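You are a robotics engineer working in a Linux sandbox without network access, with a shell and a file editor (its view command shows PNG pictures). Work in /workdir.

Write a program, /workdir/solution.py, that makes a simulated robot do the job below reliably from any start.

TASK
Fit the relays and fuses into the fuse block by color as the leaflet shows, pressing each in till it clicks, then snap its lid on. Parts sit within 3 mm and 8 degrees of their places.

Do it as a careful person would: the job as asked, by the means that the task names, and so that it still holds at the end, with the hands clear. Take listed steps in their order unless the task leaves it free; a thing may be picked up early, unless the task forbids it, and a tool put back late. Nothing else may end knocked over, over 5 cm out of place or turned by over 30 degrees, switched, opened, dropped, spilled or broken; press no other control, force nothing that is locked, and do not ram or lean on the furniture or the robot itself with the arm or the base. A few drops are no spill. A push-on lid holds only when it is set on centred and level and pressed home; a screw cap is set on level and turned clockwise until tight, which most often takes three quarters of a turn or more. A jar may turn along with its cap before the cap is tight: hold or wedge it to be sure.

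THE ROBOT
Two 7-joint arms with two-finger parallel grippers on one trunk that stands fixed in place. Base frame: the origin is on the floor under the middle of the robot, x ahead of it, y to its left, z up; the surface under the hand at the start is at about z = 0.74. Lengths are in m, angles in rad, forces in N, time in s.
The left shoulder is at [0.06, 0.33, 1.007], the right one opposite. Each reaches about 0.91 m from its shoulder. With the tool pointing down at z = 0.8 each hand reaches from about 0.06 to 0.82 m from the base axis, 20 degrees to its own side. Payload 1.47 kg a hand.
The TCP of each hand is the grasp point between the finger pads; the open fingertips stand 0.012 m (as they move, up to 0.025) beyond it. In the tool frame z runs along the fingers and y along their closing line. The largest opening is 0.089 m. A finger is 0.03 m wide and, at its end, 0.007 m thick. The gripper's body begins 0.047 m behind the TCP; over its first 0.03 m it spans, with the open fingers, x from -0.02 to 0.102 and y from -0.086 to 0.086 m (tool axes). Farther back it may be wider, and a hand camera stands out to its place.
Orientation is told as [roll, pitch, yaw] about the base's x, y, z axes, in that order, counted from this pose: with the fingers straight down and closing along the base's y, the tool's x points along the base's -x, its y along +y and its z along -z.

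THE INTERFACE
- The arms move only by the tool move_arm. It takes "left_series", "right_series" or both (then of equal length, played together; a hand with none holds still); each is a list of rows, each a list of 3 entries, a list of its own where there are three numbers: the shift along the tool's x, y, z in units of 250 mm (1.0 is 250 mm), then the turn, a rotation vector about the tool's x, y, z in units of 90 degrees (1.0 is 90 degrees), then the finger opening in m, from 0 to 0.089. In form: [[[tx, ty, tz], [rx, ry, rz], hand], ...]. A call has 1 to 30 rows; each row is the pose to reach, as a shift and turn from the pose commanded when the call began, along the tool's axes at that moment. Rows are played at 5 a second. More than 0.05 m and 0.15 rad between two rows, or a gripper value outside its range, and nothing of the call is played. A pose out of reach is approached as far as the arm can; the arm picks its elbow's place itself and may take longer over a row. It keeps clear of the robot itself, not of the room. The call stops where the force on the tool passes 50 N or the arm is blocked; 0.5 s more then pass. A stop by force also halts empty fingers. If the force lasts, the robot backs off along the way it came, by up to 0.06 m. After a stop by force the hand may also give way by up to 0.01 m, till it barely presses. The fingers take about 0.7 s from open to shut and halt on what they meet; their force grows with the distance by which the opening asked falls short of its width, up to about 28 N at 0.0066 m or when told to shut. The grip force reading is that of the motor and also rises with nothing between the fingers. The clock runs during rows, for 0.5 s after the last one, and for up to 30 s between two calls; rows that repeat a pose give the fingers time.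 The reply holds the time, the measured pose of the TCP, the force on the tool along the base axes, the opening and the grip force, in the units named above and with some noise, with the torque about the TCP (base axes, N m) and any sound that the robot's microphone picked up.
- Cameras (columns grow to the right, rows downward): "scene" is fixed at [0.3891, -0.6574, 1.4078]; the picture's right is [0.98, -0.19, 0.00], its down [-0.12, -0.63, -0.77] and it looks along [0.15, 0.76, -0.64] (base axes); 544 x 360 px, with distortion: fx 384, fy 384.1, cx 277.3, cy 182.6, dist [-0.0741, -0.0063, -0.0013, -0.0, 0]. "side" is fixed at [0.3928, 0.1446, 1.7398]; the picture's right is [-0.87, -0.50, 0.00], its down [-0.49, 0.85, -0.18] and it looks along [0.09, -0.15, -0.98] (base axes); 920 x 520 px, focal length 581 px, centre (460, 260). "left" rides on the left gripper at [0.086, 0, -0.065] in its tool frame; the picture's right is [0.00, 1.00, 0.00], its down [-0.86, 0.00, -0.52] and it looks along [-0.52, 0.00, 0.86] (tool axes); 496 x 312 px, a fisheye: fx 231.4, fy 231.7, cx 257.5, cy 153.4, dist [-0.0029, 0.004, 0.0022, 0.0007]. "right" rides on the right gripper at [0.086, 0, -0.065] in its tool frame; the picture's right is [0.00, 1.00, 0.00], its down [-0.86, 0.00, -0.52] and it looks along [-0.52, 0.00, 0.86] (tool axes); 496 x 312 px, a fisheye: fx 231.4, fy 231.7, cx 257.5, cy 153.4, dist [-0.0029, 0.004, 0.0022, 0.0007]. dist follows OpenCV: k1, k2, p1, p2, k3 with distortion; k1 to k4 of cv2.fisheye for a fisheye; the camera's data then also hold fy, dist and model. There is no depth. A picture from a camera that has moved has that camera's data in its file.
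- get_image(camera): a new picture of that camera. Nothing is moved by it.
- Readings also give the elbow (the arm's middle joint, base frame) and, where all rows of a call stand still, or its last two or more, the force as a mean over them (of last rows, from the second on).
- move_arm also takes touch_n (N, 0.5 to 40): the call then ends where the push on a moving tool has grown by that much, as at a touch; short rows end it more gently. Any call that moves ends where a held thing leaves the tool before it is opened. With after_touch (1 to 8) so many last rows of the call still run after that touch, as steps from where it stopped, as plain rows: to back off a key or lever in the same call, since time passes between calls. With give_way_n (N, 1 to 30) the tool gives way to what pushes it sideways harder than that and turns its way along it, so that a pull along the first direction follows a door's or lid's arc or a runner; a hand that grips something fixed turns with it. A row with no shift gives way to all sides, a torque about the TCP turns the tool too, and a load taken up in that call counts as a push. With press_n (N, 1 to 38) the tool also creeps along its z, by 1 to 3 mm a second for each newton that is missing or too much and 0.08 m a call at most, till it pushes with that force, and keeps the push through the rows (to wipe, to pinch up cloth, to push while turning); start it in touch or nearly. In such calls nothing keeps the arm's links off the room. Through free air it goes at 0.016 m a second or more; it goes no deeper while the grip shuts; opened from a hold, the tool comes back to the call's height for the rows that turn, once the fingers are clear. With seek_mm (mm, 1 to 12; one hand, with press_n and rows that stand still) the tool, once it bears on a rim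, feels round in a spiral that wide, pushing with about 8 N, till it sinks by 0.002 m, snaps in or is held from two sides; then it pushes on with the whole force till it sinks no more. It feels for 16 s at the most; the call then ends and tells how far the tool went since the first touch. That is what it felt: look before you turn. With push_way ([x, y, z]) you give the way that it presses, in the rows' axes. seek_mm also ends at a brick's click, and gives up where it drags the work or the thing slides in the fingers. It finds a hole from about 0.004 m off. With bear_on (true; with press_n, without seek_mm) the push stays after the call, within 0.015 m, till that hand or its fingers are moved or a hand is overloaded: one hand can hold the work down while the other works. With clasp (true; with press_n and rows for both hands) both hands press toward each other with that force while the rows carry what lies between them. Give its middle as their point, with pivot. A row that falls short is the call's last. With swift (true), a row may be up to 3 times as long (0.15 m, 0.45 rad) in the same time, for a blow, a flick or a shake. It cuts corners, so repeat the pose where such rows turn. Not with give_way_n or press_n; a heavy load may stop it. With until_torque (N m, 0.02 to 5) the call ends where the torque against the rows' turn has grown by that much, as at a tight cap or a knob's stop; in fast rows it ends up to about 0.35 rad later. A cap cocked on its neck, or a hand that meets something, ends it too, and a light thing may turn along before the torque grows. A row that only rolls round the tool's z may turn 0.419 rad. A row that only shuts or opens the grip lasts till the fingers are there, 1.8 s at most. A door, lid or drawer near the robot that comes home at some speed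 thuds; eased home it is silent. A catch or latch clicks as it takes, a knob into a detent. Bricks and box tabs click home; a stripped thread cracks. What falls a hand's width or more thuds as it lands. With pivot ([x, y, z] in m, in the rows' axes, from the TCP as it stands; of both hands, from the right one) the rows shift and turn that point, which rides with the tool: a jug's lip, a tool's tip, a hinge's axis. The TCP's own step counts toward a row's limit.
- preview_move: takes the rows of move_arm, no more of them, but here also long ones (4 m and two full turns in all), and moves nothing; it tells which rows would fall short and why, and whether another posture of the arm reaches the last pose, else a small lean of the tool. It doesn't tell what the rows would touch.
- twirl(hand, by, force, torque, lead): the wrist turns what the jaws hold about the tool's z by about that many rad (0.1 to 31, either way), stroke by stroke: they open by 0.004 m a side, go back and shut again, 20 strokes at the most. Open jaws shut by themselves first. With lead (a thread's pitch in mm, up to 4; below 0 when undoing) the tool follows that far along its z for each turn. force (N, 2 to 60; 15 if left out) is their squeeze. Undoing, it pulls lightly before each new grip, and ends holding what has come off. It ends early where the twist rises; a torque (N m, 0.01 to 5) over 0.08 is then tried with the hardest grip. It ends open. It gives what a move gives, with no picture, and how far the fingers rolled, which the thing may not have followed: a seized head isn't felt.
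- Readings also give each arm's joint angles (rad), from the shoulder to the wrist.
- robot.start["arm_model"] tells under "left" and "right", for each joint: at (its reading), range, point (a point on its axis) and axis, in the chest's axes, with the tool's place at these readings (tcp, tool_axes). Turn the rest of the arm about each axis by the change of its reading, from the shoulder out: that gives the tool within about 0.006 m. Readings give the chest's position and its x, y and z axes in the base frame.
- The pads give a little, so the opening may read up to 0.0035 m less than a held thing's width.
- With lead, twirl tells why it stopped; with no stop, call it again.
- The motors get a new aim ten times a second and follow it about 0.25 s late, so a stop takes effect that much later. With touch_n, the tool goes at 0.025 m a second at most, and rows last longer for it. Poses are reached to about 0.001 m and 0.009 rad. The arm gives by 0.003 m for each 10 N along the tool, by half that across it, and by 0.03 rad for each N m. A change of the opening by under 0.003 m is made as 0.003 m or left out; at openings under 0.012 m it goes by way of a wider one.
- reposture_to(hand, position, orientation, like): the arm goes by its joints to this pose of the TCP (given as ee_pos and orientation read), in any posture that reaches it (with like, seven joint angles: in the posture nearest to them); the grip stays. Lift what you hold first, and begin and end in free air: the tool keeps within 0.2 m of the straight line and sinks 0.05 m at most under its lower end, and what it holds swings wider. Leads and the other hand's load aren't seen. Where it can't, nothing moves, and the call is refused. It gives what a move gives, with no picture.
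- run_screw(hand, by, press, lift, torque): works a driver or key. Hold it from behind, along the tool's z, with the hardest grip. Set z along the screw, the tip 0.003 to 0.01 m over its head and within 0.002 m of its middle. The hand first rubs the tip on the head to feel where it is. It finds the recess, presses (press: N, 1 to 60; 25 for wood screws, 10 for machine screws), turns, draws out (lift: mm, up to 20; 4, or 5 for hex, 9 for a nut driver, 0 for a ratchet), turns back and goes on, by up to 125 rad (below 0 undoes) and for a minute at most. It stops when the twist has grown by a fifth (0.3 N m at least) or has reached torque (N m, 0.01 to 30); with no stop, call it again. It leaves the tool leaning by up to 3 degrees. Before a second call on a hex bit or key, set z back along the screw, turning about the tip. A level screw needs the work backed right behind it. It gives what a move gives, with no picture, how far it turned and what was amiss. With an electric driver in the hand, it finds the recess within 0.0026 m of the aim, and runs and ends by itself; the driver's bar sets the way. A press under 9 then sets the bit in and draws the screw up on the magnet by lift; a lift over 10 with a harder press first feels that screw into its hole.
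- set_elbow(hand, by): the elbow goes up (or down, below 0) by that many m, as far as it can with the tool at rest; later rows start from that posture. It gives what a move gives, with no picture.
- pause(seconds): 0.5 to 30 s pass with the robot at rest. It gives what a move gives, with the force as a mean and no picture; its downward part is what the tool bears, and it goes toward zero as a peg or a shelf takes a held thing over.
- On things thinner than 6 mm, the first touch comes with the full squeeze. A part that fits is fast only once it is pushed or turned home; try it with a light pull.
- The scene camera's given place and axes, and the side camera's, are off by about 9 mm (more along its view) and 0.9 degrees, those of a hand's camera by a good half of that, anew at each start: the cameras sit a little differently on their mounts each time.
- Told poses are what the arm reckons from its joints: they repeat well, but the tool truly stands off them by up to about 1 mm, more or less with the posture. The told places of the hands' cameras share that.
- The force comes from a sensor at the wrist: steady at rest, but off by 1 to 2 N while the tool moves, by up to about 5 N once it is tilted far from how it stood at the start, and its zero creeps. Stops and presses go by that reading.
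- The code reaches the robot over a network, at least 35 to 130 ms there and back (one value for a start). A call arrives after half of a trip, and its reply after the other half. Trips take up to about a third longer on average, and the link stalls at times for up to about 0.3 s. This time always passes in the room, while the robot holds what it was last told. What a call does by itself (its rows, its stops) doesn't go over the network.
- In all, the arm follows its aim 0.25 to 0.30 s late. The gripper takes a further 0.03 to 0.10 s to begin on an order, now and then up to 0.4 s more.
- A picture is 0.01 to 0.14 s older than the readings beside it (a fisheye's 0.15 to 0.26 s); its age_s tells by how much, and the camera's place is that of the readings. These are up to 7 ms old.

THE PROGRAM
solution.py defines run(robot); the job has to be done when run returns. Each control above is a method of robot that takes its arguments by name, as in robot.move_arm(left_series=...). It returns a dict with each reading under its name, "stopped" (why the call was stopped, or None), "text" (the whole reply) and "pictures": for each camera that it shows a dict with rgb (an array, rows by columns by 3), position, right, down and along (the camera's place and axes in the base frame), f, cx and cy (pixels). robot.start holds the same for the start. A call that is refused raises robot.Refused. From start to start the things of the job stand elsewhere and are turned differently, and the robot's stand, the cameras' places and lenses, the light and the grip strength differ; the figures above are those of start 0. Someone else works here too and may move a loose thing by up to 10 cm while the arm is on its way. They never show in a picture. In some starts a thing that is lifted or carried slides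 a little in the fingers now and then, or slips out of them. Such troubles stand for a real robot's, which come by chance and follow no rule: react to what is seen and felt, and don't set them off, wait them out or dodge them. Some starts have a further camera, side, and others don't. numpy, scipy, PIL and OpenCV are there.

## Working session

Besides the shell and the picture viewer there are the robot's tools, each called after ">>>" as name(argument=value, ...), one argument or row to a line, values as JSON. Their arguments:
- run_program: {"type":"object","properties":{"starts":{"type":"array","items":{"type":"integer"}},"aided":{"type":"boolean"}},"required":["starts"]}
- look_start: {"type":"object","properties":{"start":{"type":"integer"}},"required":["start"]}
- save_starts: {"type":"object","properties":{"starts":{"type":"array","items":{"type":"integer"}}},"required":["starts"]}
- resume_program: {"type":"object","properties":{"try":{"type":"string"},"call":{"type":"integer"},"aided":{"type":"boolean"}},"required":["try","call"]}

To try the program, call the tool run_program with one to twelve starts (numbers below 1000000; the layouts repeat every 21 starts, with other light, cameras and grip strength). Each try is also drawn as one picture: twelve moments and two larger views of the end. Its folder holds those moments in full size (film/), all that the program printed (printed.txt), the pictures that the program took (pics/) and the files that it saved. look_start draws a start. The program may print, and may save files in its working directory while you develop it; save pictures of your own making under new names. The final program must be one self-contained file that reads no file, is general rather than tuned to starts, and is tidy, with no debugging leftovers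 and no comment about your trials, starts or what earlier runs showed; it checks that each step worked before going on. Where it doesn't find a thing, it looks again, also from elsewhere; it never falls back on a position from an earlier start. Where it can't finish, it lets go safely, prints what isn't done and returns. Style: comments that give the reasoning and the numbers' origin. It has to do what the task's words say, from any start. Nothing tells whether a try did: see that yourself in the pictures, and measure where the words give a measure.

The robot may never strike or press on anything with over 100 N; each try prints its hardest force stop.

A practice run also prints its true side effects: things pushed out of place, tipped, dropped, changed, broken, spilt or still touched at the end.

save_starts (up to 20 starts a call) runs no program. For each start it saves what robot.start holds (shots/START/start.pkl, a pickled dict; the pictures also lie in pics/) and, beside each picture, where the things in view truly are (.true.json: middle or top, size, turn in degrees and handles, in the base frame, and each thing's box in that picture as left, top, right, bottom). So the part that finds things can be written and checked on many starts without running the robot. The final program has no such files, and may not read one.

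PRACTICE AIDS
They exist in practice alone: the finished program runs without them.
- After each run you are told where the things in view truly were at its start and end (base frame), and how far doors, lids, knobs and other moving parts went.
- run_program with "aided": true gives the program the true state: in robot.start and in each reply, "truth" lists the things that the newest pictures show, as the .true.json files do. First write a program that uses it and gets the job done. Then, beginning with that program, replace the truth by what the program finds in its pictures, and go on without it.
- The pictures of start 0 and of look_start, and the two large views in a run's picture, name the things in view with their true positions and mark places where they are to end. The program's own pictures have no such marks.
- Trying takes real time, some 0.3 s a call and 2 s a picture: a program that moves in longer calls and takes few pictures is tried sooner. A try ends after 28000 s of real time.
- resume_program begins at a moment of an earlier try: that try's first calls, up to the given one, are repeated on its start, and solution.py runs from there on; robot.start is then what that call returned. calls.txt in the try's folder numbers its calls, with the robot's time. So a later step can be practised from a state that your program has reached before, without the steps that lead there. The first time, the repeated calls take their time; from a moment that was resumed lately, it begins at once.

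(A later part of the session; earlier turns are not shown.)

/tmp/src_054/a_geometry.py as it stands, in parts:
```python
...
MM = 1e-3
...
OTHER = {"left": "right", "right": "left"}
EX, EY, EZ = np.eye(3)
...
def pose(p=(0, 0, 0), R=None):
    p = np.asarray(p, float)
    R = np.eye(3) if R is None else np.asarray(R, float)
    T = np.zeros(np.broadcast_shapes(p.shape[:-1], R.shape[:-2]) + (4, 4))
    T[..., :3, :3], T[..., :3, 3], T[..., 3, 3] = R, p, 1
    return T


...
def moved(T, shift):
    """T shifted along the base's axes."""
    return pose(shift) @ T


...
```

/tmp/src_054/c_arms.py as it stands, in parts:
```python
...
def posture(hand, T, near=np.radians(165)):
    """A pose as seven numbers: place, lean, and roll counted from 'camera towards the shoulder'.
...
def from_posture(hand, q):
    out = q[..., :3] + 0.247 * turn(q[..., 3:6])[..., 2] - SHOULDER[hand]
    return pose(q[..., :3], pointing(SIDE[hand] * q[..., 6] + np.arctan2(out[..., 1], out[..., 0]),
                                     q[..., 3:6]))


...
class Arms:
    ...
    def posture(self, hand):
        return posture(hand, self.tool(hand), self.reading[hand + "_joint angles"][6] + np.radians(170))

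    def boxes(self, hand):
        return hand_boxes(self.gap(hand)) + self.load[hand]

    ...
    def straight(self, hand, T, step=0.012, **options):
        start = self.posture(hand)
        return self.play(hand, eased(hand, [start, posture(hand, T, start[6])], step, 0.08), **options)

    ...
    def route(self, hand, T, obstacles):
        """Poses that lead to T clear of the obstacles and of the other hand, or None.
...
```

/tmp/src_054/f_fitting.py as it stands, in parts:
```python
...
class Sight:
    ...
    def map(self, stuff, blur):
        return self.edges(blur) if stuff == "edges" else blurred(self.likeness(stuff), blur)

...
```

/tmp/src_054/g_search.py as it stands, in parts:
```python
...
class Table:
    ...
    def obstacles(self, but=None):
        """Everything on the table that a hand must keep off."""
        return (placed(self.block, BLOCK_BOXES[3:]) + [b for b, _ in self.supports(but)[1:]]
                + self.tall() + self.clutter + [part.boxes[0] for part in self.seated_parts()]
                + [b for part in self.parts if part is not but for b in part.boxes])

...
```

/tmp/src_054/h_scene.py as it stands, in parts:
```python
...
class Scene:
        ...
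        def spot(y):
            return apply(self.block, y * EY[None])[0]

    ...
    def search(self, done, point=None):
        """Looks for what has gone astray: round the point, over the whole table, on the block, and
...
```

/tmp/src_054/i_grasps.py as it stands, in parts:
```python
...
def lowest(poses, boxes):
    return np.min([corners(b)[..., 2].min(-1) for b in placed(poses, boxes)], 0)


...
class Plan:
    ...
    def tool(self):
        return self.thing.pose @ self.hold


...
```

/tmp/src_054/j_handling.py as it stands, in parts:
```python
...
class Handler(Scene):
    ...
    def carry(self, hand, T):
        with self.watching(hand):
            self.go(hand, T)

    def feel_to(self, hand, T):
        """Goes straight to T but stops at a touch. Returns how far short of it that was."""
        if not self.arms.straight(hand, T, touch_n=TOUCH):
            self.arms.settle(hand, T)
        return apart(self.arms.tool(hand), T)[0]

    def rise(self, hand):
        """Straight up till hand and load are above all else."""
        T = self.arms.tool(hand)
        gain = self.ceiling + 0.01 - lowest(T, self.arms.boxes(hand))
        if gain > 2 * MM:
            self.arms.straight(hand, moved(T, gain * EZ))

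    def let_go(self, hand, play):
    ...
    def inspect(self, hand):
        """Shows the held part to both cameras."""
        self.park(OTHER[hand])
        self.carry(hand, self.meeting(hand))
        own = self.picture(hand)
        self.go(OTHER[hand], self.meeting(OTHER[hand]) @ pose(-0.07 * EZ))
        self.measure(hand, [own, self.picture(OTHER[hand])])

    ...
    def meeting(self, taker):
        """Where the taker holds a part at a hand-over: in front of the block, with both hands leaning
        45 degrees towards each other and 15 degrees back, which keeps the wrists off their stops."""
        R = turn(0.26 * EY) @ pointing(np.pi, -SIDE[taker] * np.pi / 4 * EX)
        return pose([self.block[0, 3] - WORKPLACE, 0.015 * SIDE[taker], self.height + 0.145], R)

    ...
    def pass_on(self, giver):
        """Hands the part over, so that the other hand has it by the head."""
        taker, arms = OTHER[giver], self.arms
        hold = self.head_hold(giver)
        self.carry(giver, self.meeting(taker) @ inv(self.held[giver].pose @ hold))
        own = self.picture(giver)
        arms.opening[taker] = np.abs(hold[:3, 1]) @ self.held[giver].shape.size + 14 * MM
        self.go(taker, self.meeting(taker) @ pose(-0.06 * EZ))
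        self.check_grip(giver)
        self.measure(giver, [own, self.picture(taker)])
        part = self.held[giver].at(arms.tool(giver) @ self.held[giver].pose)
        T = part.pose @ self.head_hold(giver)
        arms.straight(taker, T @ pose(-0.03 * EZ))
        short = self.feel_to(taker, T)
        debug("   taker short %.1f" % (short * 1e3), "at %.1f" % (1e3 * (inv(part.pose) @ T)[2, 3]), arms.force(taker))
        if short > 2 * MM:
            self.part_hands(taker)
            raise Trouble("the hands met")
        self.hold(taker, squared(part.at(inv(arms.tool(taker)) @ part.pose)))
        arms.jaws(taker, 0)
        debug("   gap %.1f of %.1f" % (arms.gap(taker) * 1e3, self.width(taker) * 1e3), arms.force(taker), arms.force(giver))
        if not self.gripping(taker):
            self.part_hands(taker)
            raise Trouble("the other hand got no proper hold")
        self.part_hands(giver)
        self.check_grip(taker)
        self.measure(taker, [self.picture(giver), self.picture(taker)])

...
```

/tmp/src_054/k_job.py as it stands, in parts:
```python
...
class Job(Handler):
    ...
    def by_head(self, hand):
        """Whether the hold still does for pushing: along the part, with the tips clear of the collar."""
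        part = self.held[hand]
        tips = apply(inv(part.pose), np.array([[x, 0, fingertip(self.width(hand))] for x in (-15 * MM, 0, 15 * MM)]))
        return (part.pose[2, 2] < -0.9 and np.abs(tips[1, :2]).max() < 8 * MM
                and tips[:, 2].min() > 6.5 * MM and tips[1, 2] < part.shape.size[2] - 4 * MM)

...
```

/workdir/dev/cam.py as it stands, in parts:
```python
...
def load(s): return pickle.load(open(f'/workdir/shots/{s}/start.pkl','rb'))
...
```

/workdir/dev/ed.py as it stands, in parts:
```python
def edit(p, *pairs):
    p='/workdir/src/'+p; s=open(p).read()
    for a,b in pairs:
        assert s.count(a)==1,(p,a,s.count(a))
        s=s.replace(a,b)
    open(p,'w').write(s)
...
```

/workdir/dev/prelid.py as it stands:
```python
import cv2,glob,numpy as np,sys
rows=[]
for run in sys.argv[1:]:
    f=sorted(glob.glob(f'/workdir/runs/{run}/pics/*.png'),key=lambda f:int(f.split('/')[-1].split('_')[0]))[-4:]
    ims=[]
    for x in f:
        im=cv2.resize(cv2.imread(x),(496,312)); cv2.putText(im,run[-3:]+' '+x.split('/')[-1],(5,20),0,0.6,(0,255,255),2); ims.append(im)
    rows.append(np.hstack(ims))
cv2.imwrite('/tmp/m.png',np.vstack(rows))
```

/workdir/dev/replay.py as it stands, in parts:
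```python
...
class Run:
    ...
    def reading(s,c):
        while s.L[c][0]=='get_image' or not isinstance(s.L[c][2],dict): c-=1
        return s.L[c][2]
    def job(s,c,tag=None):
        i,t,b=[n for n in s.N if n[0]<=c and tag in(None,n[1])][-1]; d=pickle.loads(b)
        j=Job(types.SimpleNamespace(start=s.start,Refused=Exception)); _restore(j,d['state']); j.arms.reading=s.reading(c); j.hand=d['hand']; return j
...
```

```bash
cd /workdir/dev; export OMP_NUM_THREADS=1 OPENBLAS_NUM_THREADS=1; cat > slips.py <<'EOF'
import glob,pickle,numpy as np,re
from scipy.spatial.transform import Rotation
np.set_printoptions(suppress=True,linewidth=200)
DOWN=np.diag([-1.,1,-1]); out=[]
for f in sorted(glob.glob('/workdir/runs/*/log.pkl')):
    try: L=pickle.load(open(f,'rb'))
    except Exception as e: continue
    name=f.split('/')[-2]
    prev=None
    for c,(m,a,r) in enumerate(L):
        if not isinstance(r,dict) or 't' not in r: continue
        if r.get('stopped') and 'held thing' in r['stopped']:
            h='left' if '(left' in r['stopped'] else 'right'
            R=Rotation.from_euler('xyz',r[h+'_orientation']).as_matrix()@DOWN
            p=np.array(r[h+'_ee_pos']); 
            rows=a[h+'_series']
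            n=int(re.search(r'row (\d+)',r['stopped']).group(1))
            R0=Rotation.from_euler('xyz',prev[h+'_orientation']).as_matrix()@DOWN
            P=np.array([[0,0,0]]+[x[0] for x in rows])*.25@R0.T+prev[h+'_ee_pos']
            k=max(1,n-2); v=(P[k]-P[k-1])*5
            before=[];after=[]
            for cc in range(c,-1,-1):
                if isinstance(L[cc][2],dict) and L[cc][0]=='get_image' or cc==0:
                    before+=[(t['name'],np.array(t['centre'])) for t in (L[cc][2].get('truth') or [])]
            for cc in range(c+2,min(len(L),c+70)):
                if isinstance(L[cc][2],dict) and L[cc][0]=='get_image':
                    after+=[(t['name'],np.array(t['centre'])) for t in (L[cc][2].get('truth') or [])]
            new=[(n_,x) for n_,x in after if x[2]<.82 and not any(n_==m_ and np.linalg.norm(x-y)<.004 for m_,y in before) and not (.772<x[2]<.779)]
            if new:
                n_,x=new[0]; d=x-p
                out.append((np.linalg.norm(d[:2]),name,n_,p.round(2),v.round(2),R[:,2].round(2),d.round(2)))
            else: out.append((-1,name,'?',p.round(2),v.round(2),R[:,2].round(2),0))
        prev=r
for o in sorted(out,key=lambda o:o[0]): print('%.3f'%o[0],*o[1:])
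EOF
python slips.py
```

```text
0.004 053_start1018 red fuse [0.57 0.22 0.86] [-0.05 -0.05 -0.  ] [ 0.01  0.   -1.  ] [ 0.    0.   -0.11]
0.004 053_start1018 grey relay [ 0.43 -0.01  0.84] [-0.01 -0.    0.  ] [-0.06  0.2  -0.98] [-0.    0.   -0.09]
0.005 025_start35 yellow fuse [0.41 0.04 0.87] [-0.01 -0.04  0.01] [-0.17 -0.67 -0.73] [ 0.   -0.   -0.11]
0.005 053_start1034 fuse block lid [ 0.67 -0.06  0.86] [0.   0.   0.06] [ 0. -0. -1.] [ 0.    0.   -0.09]
0.006 053_start1018 brown fuse [0.41 0.05 0.84] [-0.02 -0.09  0.  ] [-0.  0. -1.] [ 0.    0.   -0.09]
0.009 040_start129 white fuse [0.4  0.02 0.78] [ 0.   -0.   -0.06] [-0. -0. -1.] [-0.01  0.01 -0.04]
0.009 053_start1020 fuse block lid [ 0.75 -0.08  0.86] [0.   0.   0.06] [ 0.26  0.01 -0.97] [ 0.    0.01 -0.1 ]
0.009 053_start1020 grey relay [0.49 0.04 0.82] [0.   0.   0.06] [ 0.63 -0.31 -0.71] [ 0.01 -0.   -0.06]
0.010 025_start25 blue fuse [ 0.4  -0.02  0.84] [-0.16 -0.11  0.  ] [ 0.  0. -1.] [ 0.01  0.   -0.09]
0.011 040_start133 teal relay [ 0.56 -0.27  0.83] [0.   0.   0.06] [ 0.01  0.   -1.  ] [-0.01  0.01 -0.08]
0.011 034_start61 purple relay [ 0.76 -0.12  0.85] [-0.    0.    0.06] [ 0.26 -0.27 -0.93] [-0.01 -0.01 -0.1 ]
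0.012 040_start135 fuse block lid [ 0.7  -0.02  0.88] [ 0.   -0.    0.06] [ 0.    0.26 -0.97] [ 0.01  0.   -0.11]
0.012 023_start3 fuse block lid [ 0.45 -0.2   0.86] [-0.05 -0.07 -0.02] [ 0.  0. -1.] [ 0.01  0.01 -0.06]
0.015 051_start1015 black relay [0.37 0.   0.84] [-0.1   0.17  0.  ] [-0.01 -0.01 -1.  ] [ 0.    0.01 -0.08]
0.016 025_start27 green fuse [0.41 0.   0.83] [0.   0.   0.06] [ 0. -0. -1.] [ 0.02  0.   -0.09]
0.016 053_start1020 teal relay [ 0.67 -0.21  0.84] [0.   0.   0.06] [-0. -0. -1.] [ 0.01  0.02 -0.08]
0.021 032_start30 black relay [ 0.41 -0.01  0.84] [-0.01 -0.    0.01] [-0.04  0.17 -0.98] [-0.02  0.   -0.08]
0.022 037_start119 yellow fuse [0.41 0.04 0.87] [-0.01 -0.04  0.01] [-0.17 -0.67 -0.72] [ 0.02  0.01 -0.12]
0.023 037_start118 blue fuse [0.45 0.07 0.87] [-0.04 -0.04  0.  ] [-0.17 -0.64 -0.75] [-0.   -0.02 -0.12]
0.023 034_start58 teal relay [0.42 0.   0.84] [-0.    0.    0.06] [ 0. -0. -1.] [-0.01 -0.02 -0.09]
0.023 034_start30 teal relay [ 0.38 -0.06  0.87] [-0.14  0.13  0.01] [-0.17  0.65 -0.74] [-0.01 -0.02 -0.12]
0.024 040_start121 brown fuse [0.41 0.01 0.85] [0.   0.01 0.01] [-0.07 -0.29 -0.95] [ 0.   -0.02 -0.1 ]
0.026 041_start141 brown fuse [ 0.44 -0.12  0.84] [-0.01  0.02  0.01] [-0.04  0.14 -0.99] [-0.02  0.01 -0.1 ]
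0.027 043_start152 blue fuse [ 0.39 -0.01  0.84] [ 0.   -0.    0.06] [-0. -0. -1.] [-0.02 -0.02 -0.09]
0.028 043_start149 brown fuse [0.36 0.04 0.85] [ 0.02 -0.    0.01] [-0.1  -0.39 -0.92] [-0.03 -0.   -0.11]
0.029 050_start1003 black relay [0.46 0.02 0.88] [-0.06 -0.05  0.01] [-0.18 -0.68 -0.71] [-0.03 -0.   -0.13]
0.030 040_start129 yellow fuse [0.33 0.03 0.84] [ 0. -0.  0.] [-0.05 -0.2  -0.98] [-0.01 -0.03 -0.1 ]
0.030 037_start119 yellow fuse [0.41 0.05 0.84] [-0. -0.  0.] [-0.06 -0.21 -0.97] [-0.   -0.03 -0.1 ]
0.039 043_start152 brown fuse [0.4  0.12 0.84] [-0.   -0.03  0.01] [-0.05  0.18 -0.98] [-0.02  0.04 -0.1 ]
0.041 037_start116 white fuse [0.45 0.05 0.87] [-0.09 -0.03  0.01] [-0.15 -0.61 -0.78] [ 0.02 -0.04 -0.12]
0.046 040_start131 teal relay [0.36 0.01 0.84] [-0.13  0.13  0.  ] [ 0. -0. -1.] [-0.03 -0.04 -0.09]
0.047 040_start130 black relay [ 0.42 -0.08  0.84] [-0.01  0.01  0.  ] [-0.02  0.1  -1.  ] [ 0.04 -0.01 -0.09]
0.048 053_start1025 orange fuse [ 0.49 -0.06  0.86] [ 0.08 -0.07 -0.02] [-0.08 -0.18 -0.98] [-0.05 -0.01 -0.12]
0.050 034_start30 blue fuse [0.66 0.11 0.84] [-0.06 -0.02  0.01] [-0.03 -0.15 -0.99] [ 0.04  0.03 -0.1 ]
0.050 032_start47 grey relay [ 0.57 -0.04  0.86] [0.01 0.1  0.  ] [ 0.    0.01 -1.  ] [-0.01  0.05 -0.07]
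0.051 041_start141 teal relay [ 0.4  -0.02  0.84] [0.   0.01 0.01] [-0.03 -0.1  -0.99] [-0.02 -0.05 -0.09]
0.057 050_start1007 black relay [ 0.61 -0.35  0.84] [-0.01  0.01  0.  ] [ 0.  0. -1.] [-0.05 -0.03 -0.08]
0.064 040_start130 black relay [ 0.4  -0.15  0.85] [-0.02  0.05  0.01] [-0.07  0.25 -0.96] [ 0.02  0.06 -0.09]
0.066 053_start1020 blue fuse [ 0.45 -0.03  0.86] [-0.   -0.    0.01] [-0.11  0.45 -0.89] [ 0.    0.07 -0.11]
0.068 043_start157 white fuse [ 0.45 -0.01  0.87] [ 0.08  0.01 -0.02] [-0.08  0.41 -0.91] [-0.04  0.05 -0.13]
0.069 025_start25 white fuse [ 0.47 -0.04  0.86] [ 0.11 -0.03 -0.02] [-0.03  0.22 -0.97] [-0.07 -0.   -0.12]
0.076 053_start1034 blue fuse [0.41 0.   0.84] [-0.18 -0.05  0.  ] [ 0.19 -0.19 -0.97] [ 0.04 -0.06 -0.1 ]
0.081 032_start30 purple relay [ 0.63 -0.16  0.84] [-0.18  0.01  0.  ] [ 0. -0. -1.] [ 0.08 -0.01 -0.08]
0.084 037_start117 teal relay [0.4  0.03 0.87] [0.01 0.01 0.01] [-0.18 -0.71 -0.68] [-0.08 -0.03 -0.12]
0.086 053_start1020 purple relay [0.45 0.03 0.87] [-0.  0. -0.] [-0.18 -0.71 -0.68] [-0.02 -0.08 -0.12]
0.087 040_start131 brown fuse [ 0.48 -0.07  0.86] [ 0.11 -0.08 -0.02] [-0.05 -0.18 -0.98] [-0.07  0.05 -0.12]
0.089 043_start151 blue fuse [0.59 0.12 0.84] [-0.15 -0.11  0.  ] [ 0.23 -0.1  -0.97] [ 0.04  0.08 -0.09]
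0.090 043_start151 black relay [ 0.41 -0.12  0.85] [-0.01  0.05  0.01] [-0.1   0.38 -0.92] [-0.01  0.09 -0.1 ]
0.093 034_start30 grey relay [0.36 0.02 0.89] [-0.15 -0.    0.02] [-0.18 -0.71 -0.68] [-0.09  0.02 -0.13]
0.095 041_start142 black relay [0.47 0.06 0.88] [ 0.1   0.07 -0.01] [-0.15 -0.5  -0.85] [-0.09 -0.04 -0.12]
0.095 053_start1025 orange fuse [ 0.4  -0.04  0.87] [-0.02  0.01  0.01] [-0.17  0.65 -0.74] [-0.05  0.08 -0.12]
0.096 040_start133 black relay [ 0.54 -0.29  0.84] [-0.1   0.17  0.  ] [-0.  0. -1.] [ 0.05 -0.08 -0.08]
0.100 043_start157 purple relay [ 0.39 -0.02  0.85] [ 0. -0.  0.] [-0.1   0.37 -0.92] [-0.03  0.1  -0.1 ]
0.102 040_start121 yellow fuse [0.52 0.27 0.84] [-0.09 -0.17  0.  ] [ 0. -0. -1.] [ 0.05  0.09 -0.09]
0.103 041_start141 black relay [0.4  0.   0.85] [0. 0. 0.] [-0.07 -0.28 -0.96] [-0.02 -0.1  -0.09]
0.111 040_start131 green fuse [ 0.48 -0.06  0.86] [ 0.11 -0.04 -0.02] [ 0.01  0.14 -0.99] [-0.11 -0.03 -0.12]
0.112 040_start130 orange fuse [ 0.51 -0.03  0.86] [ 0.11 -0.03 -0.02] [-0.   -0.02 -1.  ] [-0.1   0.04 -0.11]
0.114 038_start117 orange fuse [ 0.54 -0.11  0.86] [ 0.11 -0.08 -0.02] [-0.    0.11 -0.99] [-0.11 -0.01 -0.12]
0.116 043_start151 yellow fuse [0.5  0.07 0.86] [ 0.08  0.07 -0.02] [ 0.03  0.09 -1.  ] [-0.11  0.03 -0.12]
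0.117 037_start119 black relay [ 0.41 -0.03  0.86] [-0.01  0.01  0.  ] [-0.17  0.64 -0.75] [ 0.05  0.1  -0.11]
0.143 040_start133 fuse block lid [ 0.73 -0.16  0.87] [0.   0.   0.06] [ 0.    0.01 -1.  ] [-0.14  0.04 -0.07]
0.151 034_start61 black relay [ 0.47 -0.1   0.87] [-0.03  0.03  0.  ] [-0.14  0.52 -0.84] [ 0.01  0.15 -0.12]
0.195 025_start23 brown fuse [ 0.49 -0.01  0.87] [ 0.15 -0.03 -0.02] [-0.08 -0.28 -0.96] [-0.18  0.07 -0.12]
0.201 043_start157 purple relay [0.37 0.08 0.83] [0.   0.   0.06] [-0. -0. -1.] [ 0.19 -0.06 -0.04]
0.206 034_start58 black relay [ 0.4  -0.03  0.86] [-0.01  0.    0.01] [-0.18  0.71 -0.69] [-0.05  0.2  -0.11]
0.218 037_start118 teal relay [ 0.59 -0.08  0.84] [-0.11  0.05  0.  ] [ 0.  0. -1.] [-0.2   0.08 -0.09]
```

```bash
cd /workdir; for r in runs/0[345]*; do [ -f $r/printed.txt ] && { l=$(grep -E "^Not done|^All parts" $r/printed.txt | cut -c1-90); case "$l" in All*) printf "%s " ${r#runs/};; *) echo; echo "** ${r#runs/}: $l";; esac; }; done; echo; grep -n "def backed" -A8 src/i_grasps.py; grep -n "def lowest" -A5 src/*.py; grep -n "HEADROOM" src/*.py; cat dev/build.sh dev/final.sh dev/ed.py; sed -n 294,312p src/j_handling.py
```

```text
** 031_start30: 

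** 031_start43: 

** 031_start45: 

** 031_start47: 

** 031_start49: 

** 031_start52: 

** 031_start53: 

** 031_start54: 

** 032_start30: 

** 032_start43: 

** 032_start45: 

** 032_start47: 

** 032_start49: 

** 032_start52: 

** 032_start53: 

** 032_start57: 

** 033_start47: 

** 034_start30: 

** 034_start52: 

** 034_start57: 

** 034_start58: 

** 034_start59: 

** 034_start60: 

** 034_start61: 

** 034_start62: 

** 035_start105: Not done: nothing is fitted
035_start106 035_start107 035_start108 035_start109 035_start110 035_start111 035_start112 
** 037_start105: 

** 037_start113: 

** 037_start114: 

** 037_start116: 

** 037_start117: 

** 037_start118: 

** 037_start119: 

** 037_start120: 

** 038_start117: 
039_start121 039_start122 039_start123 039_start124 039_start125 039_start126 039_start127 039_start128 
** 040_start121: 

** 040_start129: 

** 040_start130: 

** 040_start131: 

** 040_start132: 

** 040_start133: 

** 040_start134: 

** 040_start135: 

** 041_start136: 

** 041_start137: 

** 041_start138: 

** 041_start139: 

** 041_start140: 

** 041_start141: 

** 041_start142: 

** 041_start143: 
042_start144 042_start145 042_start146 042_start147 042_start148 042_start149 042_start150 
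** 042_start151: Not done: the grey part is not fitted; the lid is not on

** 043_start149: 

** 043_start151: 

** 043_start152: 

** 043_start153: 

** 043_start154: 

** 043_start155: 

** 043_start156: 

** 043_start157: 
044_start158 044_start159 044_start160 044_start161 044_start162 044_start163 044_start164 044_start165 045_start166 045_start167 045_start168 045_start169 045_start170 045_start171 045_start172 045_start173 
** 046_start174: Not done: the teal part is not fitted; the lid is not on
046_start175 046_start176 046_start177 046_start178 
** 047_start174: 
048_start174 048_start179 048_start180 
** 048_start181: Not done: the black part is not fitted; the lid is not on
048_start182 048_start195 048_start216 048_start237 
** 049_start1000: 

** 049_start1001: 

** 049_start1002: 

** 049_start1003: 

** 049_start1004: 

** 049_start1005: 

** 049_start1006: 

** 049_start1007: 

** 050_start1001: 

** 050_start1003: 

** 050_start1004: 

** 050_start1005: 

** 050_start1007: 

** 050_start1008: 

** 050_start1009: 

** 050_start1010: 

** 051_start1003: 

** 051_start1004: 

** 051_start1009: 

** 051_start1011: 

** 051_start1012: 

** 051_start1013: 

** 051_start1014: 

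** 051_start1015: 

** 052_start1004: 

** 053_start1016: 

** 053_start1017: 

** 053_start1018: 

** 053_start1019: 

** 053_start1020: 

** 053_start1025: 

** 053_start1034: 

** 053_start1035: 

** 054_start183: Not done: the grey part is not fitted; the lid is not on
054_start184 054_start185 054_start186 054_start187 054_start188 054_start189 054_start190 
** 055_start183: 

106:def backed(T, ceiling):
107-    """The tool drawn back along its axis till the fingertips are clear of all that stands under the ceiling."""
108-    rise = np.maximum(ceiling + 0.01 - lowest(T, finger_boxes(0.03)), 0.02)
109-    return T @ pose(np.multiply.outer(rise / T[..., 2, 2], EZ))
110-
111-
112-def reaches(hand, T, ceiling):
113-    return in_reach(hand, T, 0.008) & in_reach(hand, backed(T, ceiling), 0.008)
114-
src/i_grasps.py:20:def lowest(poses, boxes):
src/i_grasps.py-21-    return np.min([corners(b)[..., 2].min(-1) for b in placed(poses, boxes)], 0)
src/i_grasps.py-22-
src/i_grasps.py-23-
src/i_grasps.py-24-def under_pads(holds, points, width, margin=0.0):
src/i_grasps.py-25-    seen = apply(inv(holds), points)
src/b_things.py:61:HEADROOM, LID_HEADROOM = 58 * MM, 100 * MM
src/g_search.py:269:        self.block, self.lid, self.leaflet, self.headroom = block, None, None, HEADROOM
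src/h_scene.py:23:        return self.height + HEADROOM if self.table is None else self.table.ceiling
src/j_handling.py:25:            self.table.headroom = LID_HEADROOM if part is None else HEADROOM
#!/bin/bash
# build.sh [extra files]: the layers, the hooks, the extras, then the recorder
cd /workdir; cat src/[a-z]_*.py dev/hooks.py "$@" dev/logwrap.py > solution.py; python -c "import ast;ast.parse(open('solution.py').read())"; python -m pyflakes solution.py 2>/dev/null | head
#!/bin/bash
cd /workdir; cat src/[a-z]_*.py | grep -v '^\s*debug(' > ${1:-solution.py}
python - ${1:-solution.py} <<'P'
import ast,sys,re,collections
s=open(sys.argv[1]).read(); t=ast.parse(s)
words=collections.Counter(re.findall(r'\w+',re.sub(r'""".*?"""|#[^\n]*','',s,flags=re.S)))
names=set()
for n in ast.walk(t):
    if isinstance(n,(ast.FunctionDef,ast.ClassDef)): names.add(n.name)
    if isinstance(n,ast.Name) and isinstance(n.ctx,ast.Store): names.add(n.id)
    if isinstance(n,ast.Attribute) and isinstance(n.ctx,ast.Store): names.add(n.attr)
    if isinstance(n,ast.alias): names.add(n.asname or n.name)
print('once:',[n for n in names if words[n]<2])
for f in ast.walk(t):
    if isinstance(f,ast.FunctionDef):
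        st={n.id for n in ast.walk(f) if isinstance(n,ast.Name) and isinstance(n.ctx,ast.Store)}|{a.arg for a in f.args.args}
        ld={n.id for n in ast.walk(f) if isinstance(n,ast.Name) and isinstance(n.ctx,ast.Load)}
        if st-ld-{'_','self'}: print('unused in',f.name,st-ld-{'_','self'})
for i,l in enumerate(s.splitlines(),1):
    if len(l)>120 or 'debug' in l or 'truth' in l: print(i,len(l),l[:60])
print(len(s.splitlines()),'lines')
P
def edit(p, *pairs):
    p='/workdir/src/'+p; s=open(p).read()
    for a,b in pairs:
        assert s.count(a)==1,(p,a,s.count(a))
        s=s.replace(a,b)
    open(p,'w').write(s)
def between(p,a,b,new):
    p='/workdir/src/'+p; s=open(p).read(); i=s.index(a); j=s.index(b,i) if b else len(s)
    open(p,'w').write(s[:i]+new+s[j:])
            good = reaches(hand, tools, self.ceiling) & (stretch(hand, backed(tools, self.ceiling)) > 0.25) & (
                clearance(tools, hand_boxes(self.width(hand) + 14 * MM), self.table.obstacles()) > 0.01)
            if good.any():
                break
        else:
            raise Trouble("there is no room to put it down")
        T = tools[np.where(good, cost, np.inf).argmin()]
        self.go(hand, moved(T, (self.table.headroom + 0.012) * EZ))
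        self.set_down(hand, T)
        point = (arms.tool(hand) @ part.pose @ part.shape.body[0])[:3, 3]
        self.let_go(hand, 7 * MM)
        self.find_again(part.kind, point, hand)

    def set_down(self, hand, T):
        """Lowers the load towards the pose T till it stands. If something else is in the way, it is lifted again."""
        arms = self.arms
        arms.rest(hand)
        zero = arms.force(hand)
        arms.straight(hand, moved(T, 0.012 * EZ), touch_n=TOUCH)
```

```bash
cd /workdir; python dev/prelid.py 054_start184 054_start186 054_start189
```

```text
(no output)
```

View /tmp/m.png

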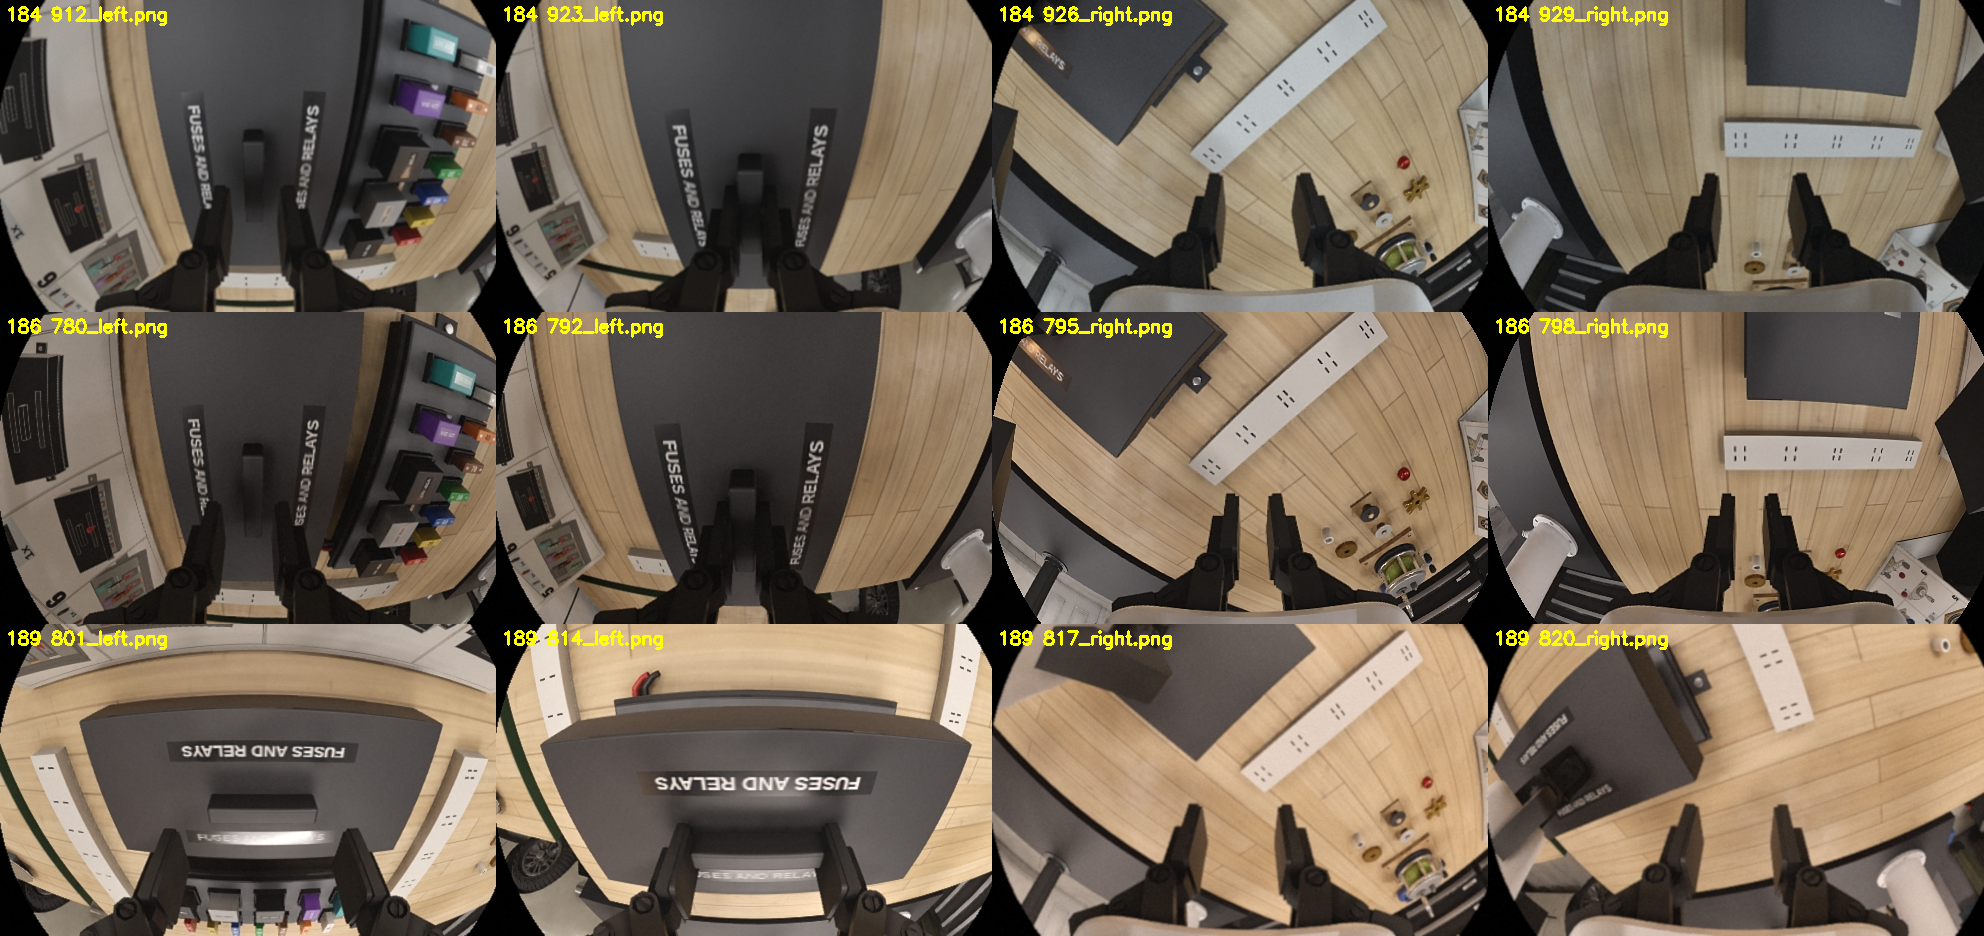

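```bash
cd /workdir/dev; python - <<'EOF'
from ed import *
edit('j_handling.py',
('''    def feel_to(self, hand, T):
''','''    def present(self, hand, T):
        """Carries the load to a leaning pose. What drops from a leaning hand rolls the way the fingers point,
        and with the hand's speed added it can reach the table's edge; so it travels upright and leans on the spot."""
        self.carry(hand, self.skimming(hand, from_posture(hand, posture(hand, T) * (1, 1, 1, 0, 0, 0, 1))))
        self.carry(hand, T)

    def feel_to(self, hand, T):
'''),
('''    def rise(self, hand):
        """Straight up till hand and load are above all else."""
        T = self.arms.tool(hand)
        gain = self.ceiling + 0.01 - lowest(T, self.arms.boxes(hand))
        if gain > 2 * MM:
            self.arms.straight(hand, moved(T, gain * EZ))
''','''    def skimming(self, hand, T):
        """The pose T at the height where hand and load are just above all else."""
        return moved(T, (self.ceiling + 0.01 - lowest(T, self.arms.boxes(hand))) * EZ)

    def rise(self, hand):
        T = self.skimming(hand, self.arms.tool(hand))
        if T[2, 3] > self.arms.tool(hand)[2, 3] + 2 * MM:
            self.arms.straight(hand, T)
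'''),
('self.carry(hand, self.meeting(hand))','self.present(hand, self.meeting(hand))'),
('self.carry(giver, self.meeting(taker) @ inv','self.present(giver, self.meeting(taker) @ inv'))
EOF
grep -n "meeting" ../src/*.py; sed -n 312,345p ../src/j_handling.py; cat ../src/i_grasps.py | sed -n 100,222p
```

```text
../src/j_handling.py:197:        self.present(hand, self.meeting(hand))
../src/j_handling.py:199:        self.go(OTHER[hand], self.meeting(OTHER[hand]) @ pose(-0.07 * EZ))
../src/j_handling.py:212:    def meeting(self, taker):
../src/j_handling.py:235:        self.present(giver, self.meeting(taker) @ inv(self.held[giver].pose @ hold))
../src/j_handling.py:238:        self.go(taker, self.meeting(taker) @ pose(-0.06 * EZ))
        self.let_go(hand, 7 * MM)
        self.find_again(part.kind, point, hand)

    def set_down(self, hand, T):
        """Lowers the load towards the pose T till it stands. If something else is in the way, it is lifted again."""
        arms = self.arms
        arms.rest(hand)
        zero = arms.force(hand)
        arms.straight(hand, moved(T, 0.012 * EZ), touch_n=TOUCH)
        if arms.tool(hand)[2, 3] > T[2, 3] + 0.015 and arms.gap(hand) > 3 * MM:
            self.table.bumps.append((pose(T[:3, 3]), np.array([0.04, 0.04, 0.03])))
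            self.rise(hand)
            raise self.lost("something lies where it was to be put down", T[:3, 3])
        arms.straight(hand, moved(T, -5 * MM * EZ), step=2 * MM, touch_n=3.0)
        arms.rest(hand)
        debug("   down %.1f" % (1e3 * (arms.tool(hand)[2, 3] - T[2, 3])), arms.force(hand) - zero)
        arms.relax(hand, zero)

    def abandon(self, hand):
        """Lowers the load where it is till it rests on something, and lets go of it."""
        T = self.arms.tool(hand)
        self.arms.rest(hand)
        zero, drop = self.arms.force(hand), lowest(T, self.arms.boxes(hand)) - self.height
        self.arms.straight(hand, moved(T, -drop * EZ), step=4 * MM, touch_n=3.0)
        self.arms.relax(hand, zero)
        self.astray = self.arms.tool(hand)[:3, 3]
        self.let_go(hand, 5 * MM)


def fit_held(sights, part, tool):
    """How a held thing sits in the tool's frame. Returns (score, thing).

    It is mostly within 2 mm of how it was taken. It may also have slid and turned between the pads,
    and a big relay, being square, may have lain a quarter turn from how it seemed to.

def best_of(plans):
    """Whatever rules a plan out takes 100 off its worth."""
    return max((plan for plan in plans if plan and plan.worth > -50), key=lambda plan: plan.worth, default=None)


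def backed(T, ceiling):
    """The tool drawn back along its axis till the fingertips are clear of all that stands under the ceiling."""
    rise = np.maximum(ceiling + 0.01 - lowest(T, finger_boxes(0.03)), 0.02)
    return T @ pose(np.multiply.outer(rise / T[..., 2, 2], EZ))


def reaches(hand, T, ceiling):
    return in_reach(hand, T, 0.008) & in_reach(hand, backed(T, ceiling), 0.008)


def strain(hand, T):
    """What counts against a pose: a stretched arm, and a roll near the wrist's stop, which swings the elbow out."""
    return 2 * stretch(hand, T) + 1.5 * (np.abs(posture(hand, T)[..., 6] - np.radians(170)) > np.radians(160))


def shunned(hand, poses, failures):
    """What failed before is put back behind other ways of taking the thing."""
    return sum(2.0 * ((np.linalg.norm(poses[:, :3, 3] - T[:3, 3], axis=1) < 0.012)
                      & (np.abs(poses[:, :3, :3] - T[:3, :3]).max((1, 2)) < 0.2))
               for tried, T in failures if tried == hand)


def plan_part(table, part, home, failures):
    """The best grasp of a part that is to go to the pose home, or, with none, just out of the way."""
    plans, shape, standing = [], part.shape, abs(part.pose[2, 2]) > 0.7
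    for grasps in Grasps.all(part, table.height, table.obstacles(part)):
        tools = part.pose @ grasps.holds
        for hand in HANDS if len(tools) else ():
            worth = (grasps.worth() - 100 * ~reaches(hand, tools, table.ceiling) - shunned(hand, tools, failures)
                     - strain(hand, tools))
            # A standing part that can't go straight in is laid down, which takes a tilted grasp.
            uses = {"move": worth + 3 * abs(grasps.tilt) * standing - 1.5 * standing}
            if home is not None and standing:
                fits = [reaches(hand, home @ pose(R=yawed(a)) @ grasps.holds, table.ceiling) for a in (0, np.pi)]
                uses["fit"] = worth + 3 - 100 * ~(grasps.on_head(shape) & (fits[0] | fits[1]))
            elif home is not None and reaches(OTHER[hand], home @ pose(0.04 * EZ, DOWN), table.ceiling):
                uses["pass"] = worth + 2.7 - 100 * ~grasps.leaves_head(shape)
            plans += [grasps.best(part, hand, use, value) for use, value in uses.items()]
    return best_of(plans)


def drags(table, part):
    """Shifts that gain a part room, or bring it nearer the 0.7 m that an upright hand reaches.
    Returns pairs of gain and shift, the best first."""
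    shifts = np.array([length * yawed(angle)[:, 0] for length in (0.02, 0.035, 0.05)
                       for angle in np.radians(np.arange(0, 360, 15))])
    steps = np.linspace(0, 1, 8)[:, None, None] * shifts
    room = gaps(placed(pose(steps), part.boxes), table.obstacles(part)).min(2)
    # On its way the part may come no nearer to anything that it all but touches.
    free = (room >= np.minimum(room[0], 2 * MM) - 0.3 * MM).all((0, 2))
    free &= gaps(placed(pose(1.5 * shifts), part.boxes[:1]), [table.board])[:, 0, 0] < 8 * MM
    far = np.min([np.linalg.norm((part.centre + steps - SHOULDER[hand])[..., :2], axis=-1) for hand in HANDS], 0)
    ease = np.minimum(room.min(2), 0.016) - 0.5 * np.maximum(far - 0.7, 0)
    gain = ease[-1] - ease[0] - 0.1 * np.linalg.norm(shifts, axis=1)
    return [(gain[n], shifts[n]) for n in np.argsort(-gain) if free[n] and gain[n] > 0]


def touching(point, R):
    """Tool poses with the axes R in which the shut fingers rest their lowest edge on a point."""
    tips = corners(box((-15, 15), (-6.5, 6.5), (0, 0)))[::2] + fingertip(0) * EZ
    weight = np.exp(-(R[:, 2] @ tips.T) / (0.5 * MM))
    return pose(point, R) @ pose(-(weight @ tips) / weight.sum(1, keepdims=True))


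def plan_drag(table, part, failures):
    """For a part that the fingers can't get round: they press on its top, shut, and slide it."""
    obstacles, (B, half), plans = table.obstacles(part) + [table.board], part.boxes[0], []
    k = np.abs(B[2, :3]).argmax()
    top = B[:3, 3] + np.sign(B[2, k]) * half[k] * B[:3, k]
    leans = (0, 0.2, 0.35, 0.5, 0.65, 0.8, 1.0)
    for (gain, shift), hand, lean in itertools.product(drags(table, part)[:8], HANDS, leans):
        out = unit(np.cross(top - SHOULDER[hand], EZ))
        tools = touching(top, np.array([pointing(yaw, lean * out) for yaw in np.radians(np.arange(0, 360, 15))]))
        path = np.array([moved(tools, share * shift) for share in np.linspace(0, 1, 5)])
        clear = clearance(path.reshape(-1, 4, 4), hand_boxes(0), obstacles).reshape(len(path), -1).min(0)
        worth = (np.minimum(clear / MM, 4) / 4 + gain / 0.01 - 2 * lean - 1 - 100 * (clear < 1 * MM)
                 - 100 * ~reaches(hand, path, table.ceiling).all(0) - shunned(hand, tools, failures)
                 - 0.1 * np.abs(posture(hand, tools)[:, 6] - np.pi))
        best = worth.argmax()
        plans.append(Plan(part, inv(part.pose) @ tools[best], hand, "drag", worth[best], clear[best], shift=shift))
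    return best_of(plans)


def lid_home(block, lid):
    """The lid's pose on the block, the way round that it lies."""
    return block @ pose(-LID_OVERLAP * EZ, yawed(np.pi * (block[:3, 0] @ lid[:3, 0] < 0)))


def plan_lid(table, failures, use="fit", shift=0 * EX):
    """The best grasp over the middle of the lid's handle, by a hand that also reaches the block with it.
    It has to do as well after a shift of the lid."""
    lid, plans = Part("lid", table.lid), []
    obstacles = table.obstacles("lid") + lid.boxes[:1] + placed(pose(-shift), table.tall())
    for grasps in Grasps.all(lid, table.height, obstacles):
        tools, homes = lid.pose @ grasps.holds, lid_home(table.block, lid.pose) @ grasps.holds
        off_centre = np.linalg.norm((grasps.holds @ pose(0.018 * EZ))[:, :2, 3], axis=1)
        for hand in HANDS if len(tools) else ():
            places = np.array([tools, moved(tools, shift), homes])
            reached = (in_reach(hand, places, 0.008) & in_reach(hand, moved(places, 0.08 * EZ), 0.008)).all(0)
            reached &= reaches(hand, places[:2], table.ceiling).all(0)
            worth = (grasps.worth() - 100 * ~reached - shunned(hand, tools, failures) - 200 * off_centre
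                     - strain(hand, tools) - 0.1 * np.abs(posture(hand, tools)[:, 6] - np.pi))
            plans.append(grasps.best(lid, hand, use, worth, shift))
    return best_of(plans)


def plan_shove(table, part, failures):
    """For a part that the lid hems in: the lid is slid back by up to a finger's width, if its way is clear."""
    if table.lid is None or gaps(part.boxes, placed(table.lid, LID_BOXES)).min() > 0.02:
        return None
    away = -away_from(placed(table.lid, LID_BOXES)[0], part.centre)
    for shift in np.outer([0.03, 0.022, 0.015, 0.008], away) if away.any() else ():
        if gaps(placed(moved(table.lid, shift), LID_BOXES), table.obstacles("lid")).min() > 3 * MM:
            plan = plan_lid(table, failures, "shove", shift)
            if plan is not None:
                return plan
    return None
```

```bash
cd /workdir/dev; export OMP_NUM_THREADS=1 OPENBLAS_NUM_THREADS=1; cat > t_present.py <<'EOF'
from replay import *
from multiprocessing import Pool
def one(name):
    out=[]
    r=Run(name)
    for i,tag,b in r.N:
        if tag!='measure': continue
        try: j=r.job(i,'measure')
        except Exception as e: continue
        h=j.hand
        if j.held[h] is None or j.held[h].kind=='lid' or j.by_head(h): continue
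        T=j.arms.tool(h)
        c=i
        while c>0 and r.reading(c)[h+'_ee_pos'][2]>0.805: c-=1
        c+=1
        j.arms.reading=r.reading(c)
        if j.arms.tool(OTHER[h])[2,3]<.95: continue
        old=j.arms.route(h,T,j.obstacles())
        U=j.skimming(h,from_posture(h,posture(h,T)*(1,1,1,0,0,0,1)))
        a=j.arms.route(h,U,j.obstacles())
        rd=dict(j.arms.reading); rd[h+'_ee_pos']=U[:3,3]; rd[h+'_orientation']=Rotation.from_matrix(U[:3,:3]@DOWN).as_euler('xyz')
        q=list(rd[h+'_joint angles']); q[6]=posture(h,U)[6]-np.radians(170); rd[h+'_joint angles']=q
        j.arms.reading=rd
        b=j.arms.route(h,T,j.obstacles())
        f=lambda p:(0,0) if p is None else (len(p),p[:,2,3].max())
        out.append((name,i,h,*f(old),*f(a),*f(b),T[2,3],U[2,3],np.degrees(posture(h,T)[6])))
    return out
names=[d.split('/')[-2] for d in sorted(glob.glob('/workdir/runs/0[45]*/log.pkl'))]
R=sum(Pool(6).map(one,names),[])
A=np.array([x[3:] for x in R],float)
print(len(A),'none:',(A[:,[0,2,4]]==0).sum(0),'rows',A[:,[0,2,4]].mean(0),'detours',(A[:,1]>A[:,6]+.02).sum(),(A[:,3]>A[:,7]+.03).sum(),(A[:,5]>A[:,6]+.02).sum())
print(np.percentile(A[:,7],[0,50,100]),np.histogram(A[:,8],np.arange(-15,346,30))[0])
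for x in R:
    if 0 in (x[5],x[7]) or x[8]>x[9]+.02: print(x)
EOF
time python t_present.py | cut -c1-220 | head -30
```

```text
446 none: [0 0 0] rows [22.3229 18.6996  9.7377] detours 3 3 0
[0.8337 0.836  0.8584] [  0   0   0   0   0   0   0   0   0   0 446   0]
real	0m25.142s
user	0m46.318s
sys	0m2.120s
```

```bash
cd /workdir; dev/final.sh; cp solution.py dev/final_056.py; rm -rf /tmp/src_056; cp -r src /tmp/src_056; python -m pyflakes solution.py 2>/dev/null | head; diff dev/final_054.py solution.py; df -h /workdir | tail -1
```

```text
once: ['run']
unused in plan {'layer'}
2436 lines
1850a1851,1856
>     def present(self, hand, T):
>         """Carries the load to a leaning pose. What drops from a leaning hand rolls the way the fingers point,
>         and with the hand's speed added it can reach the table's edge; so it travels upright and leans on the spot."""
>         self.carry(hand, self.skimming(hand, from_posture(hand, posture(hand, T) * (1, 1, 1, 0, 0, 0, 1))))
>         self.carry(hand, T)
> 
1856a1863,1866
>     def skimming(self, hand, T):
>         """The pose T at the height where hand and load are just above all else."""
>         return moved(T, (self.ceiling + 0.01 - lowest(T, self.arms.boxes(hand))) * EZ)
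> 
1858,1862c1868,1870
<         """Straight up till hand and load are above all else."""
<         T = self.arms.tool(hand)
<         gain = self.ceiling + 0.01 - lowest(T, self.arms.boxes(hand))
<         if gain > 2 * MM:
<             self.arms.straight(hand, moved(T, gain * EZ))
---
>         T = self.skimming(hand, self.arms.tool(hand))
>         if T[2, 3] > self.arms.tool(hand)[2, 3] + 2 * MM:
>             self.arms.straight(hand, T)
1977c1985
<         self.carry(hand, self.meeting(hand))
---
>         self.present(hand, self.meeting(hand))
2015c2023
<         self.carry(giver, self.meeting(taker) @ inv(self.held[giver].pose @ hold))
---
>         self.present(giver, self.meeting(taker) @ inv(self.held[giver].pose @ hold))
/dev/vda        252G  9.6G   72G  12% /
```

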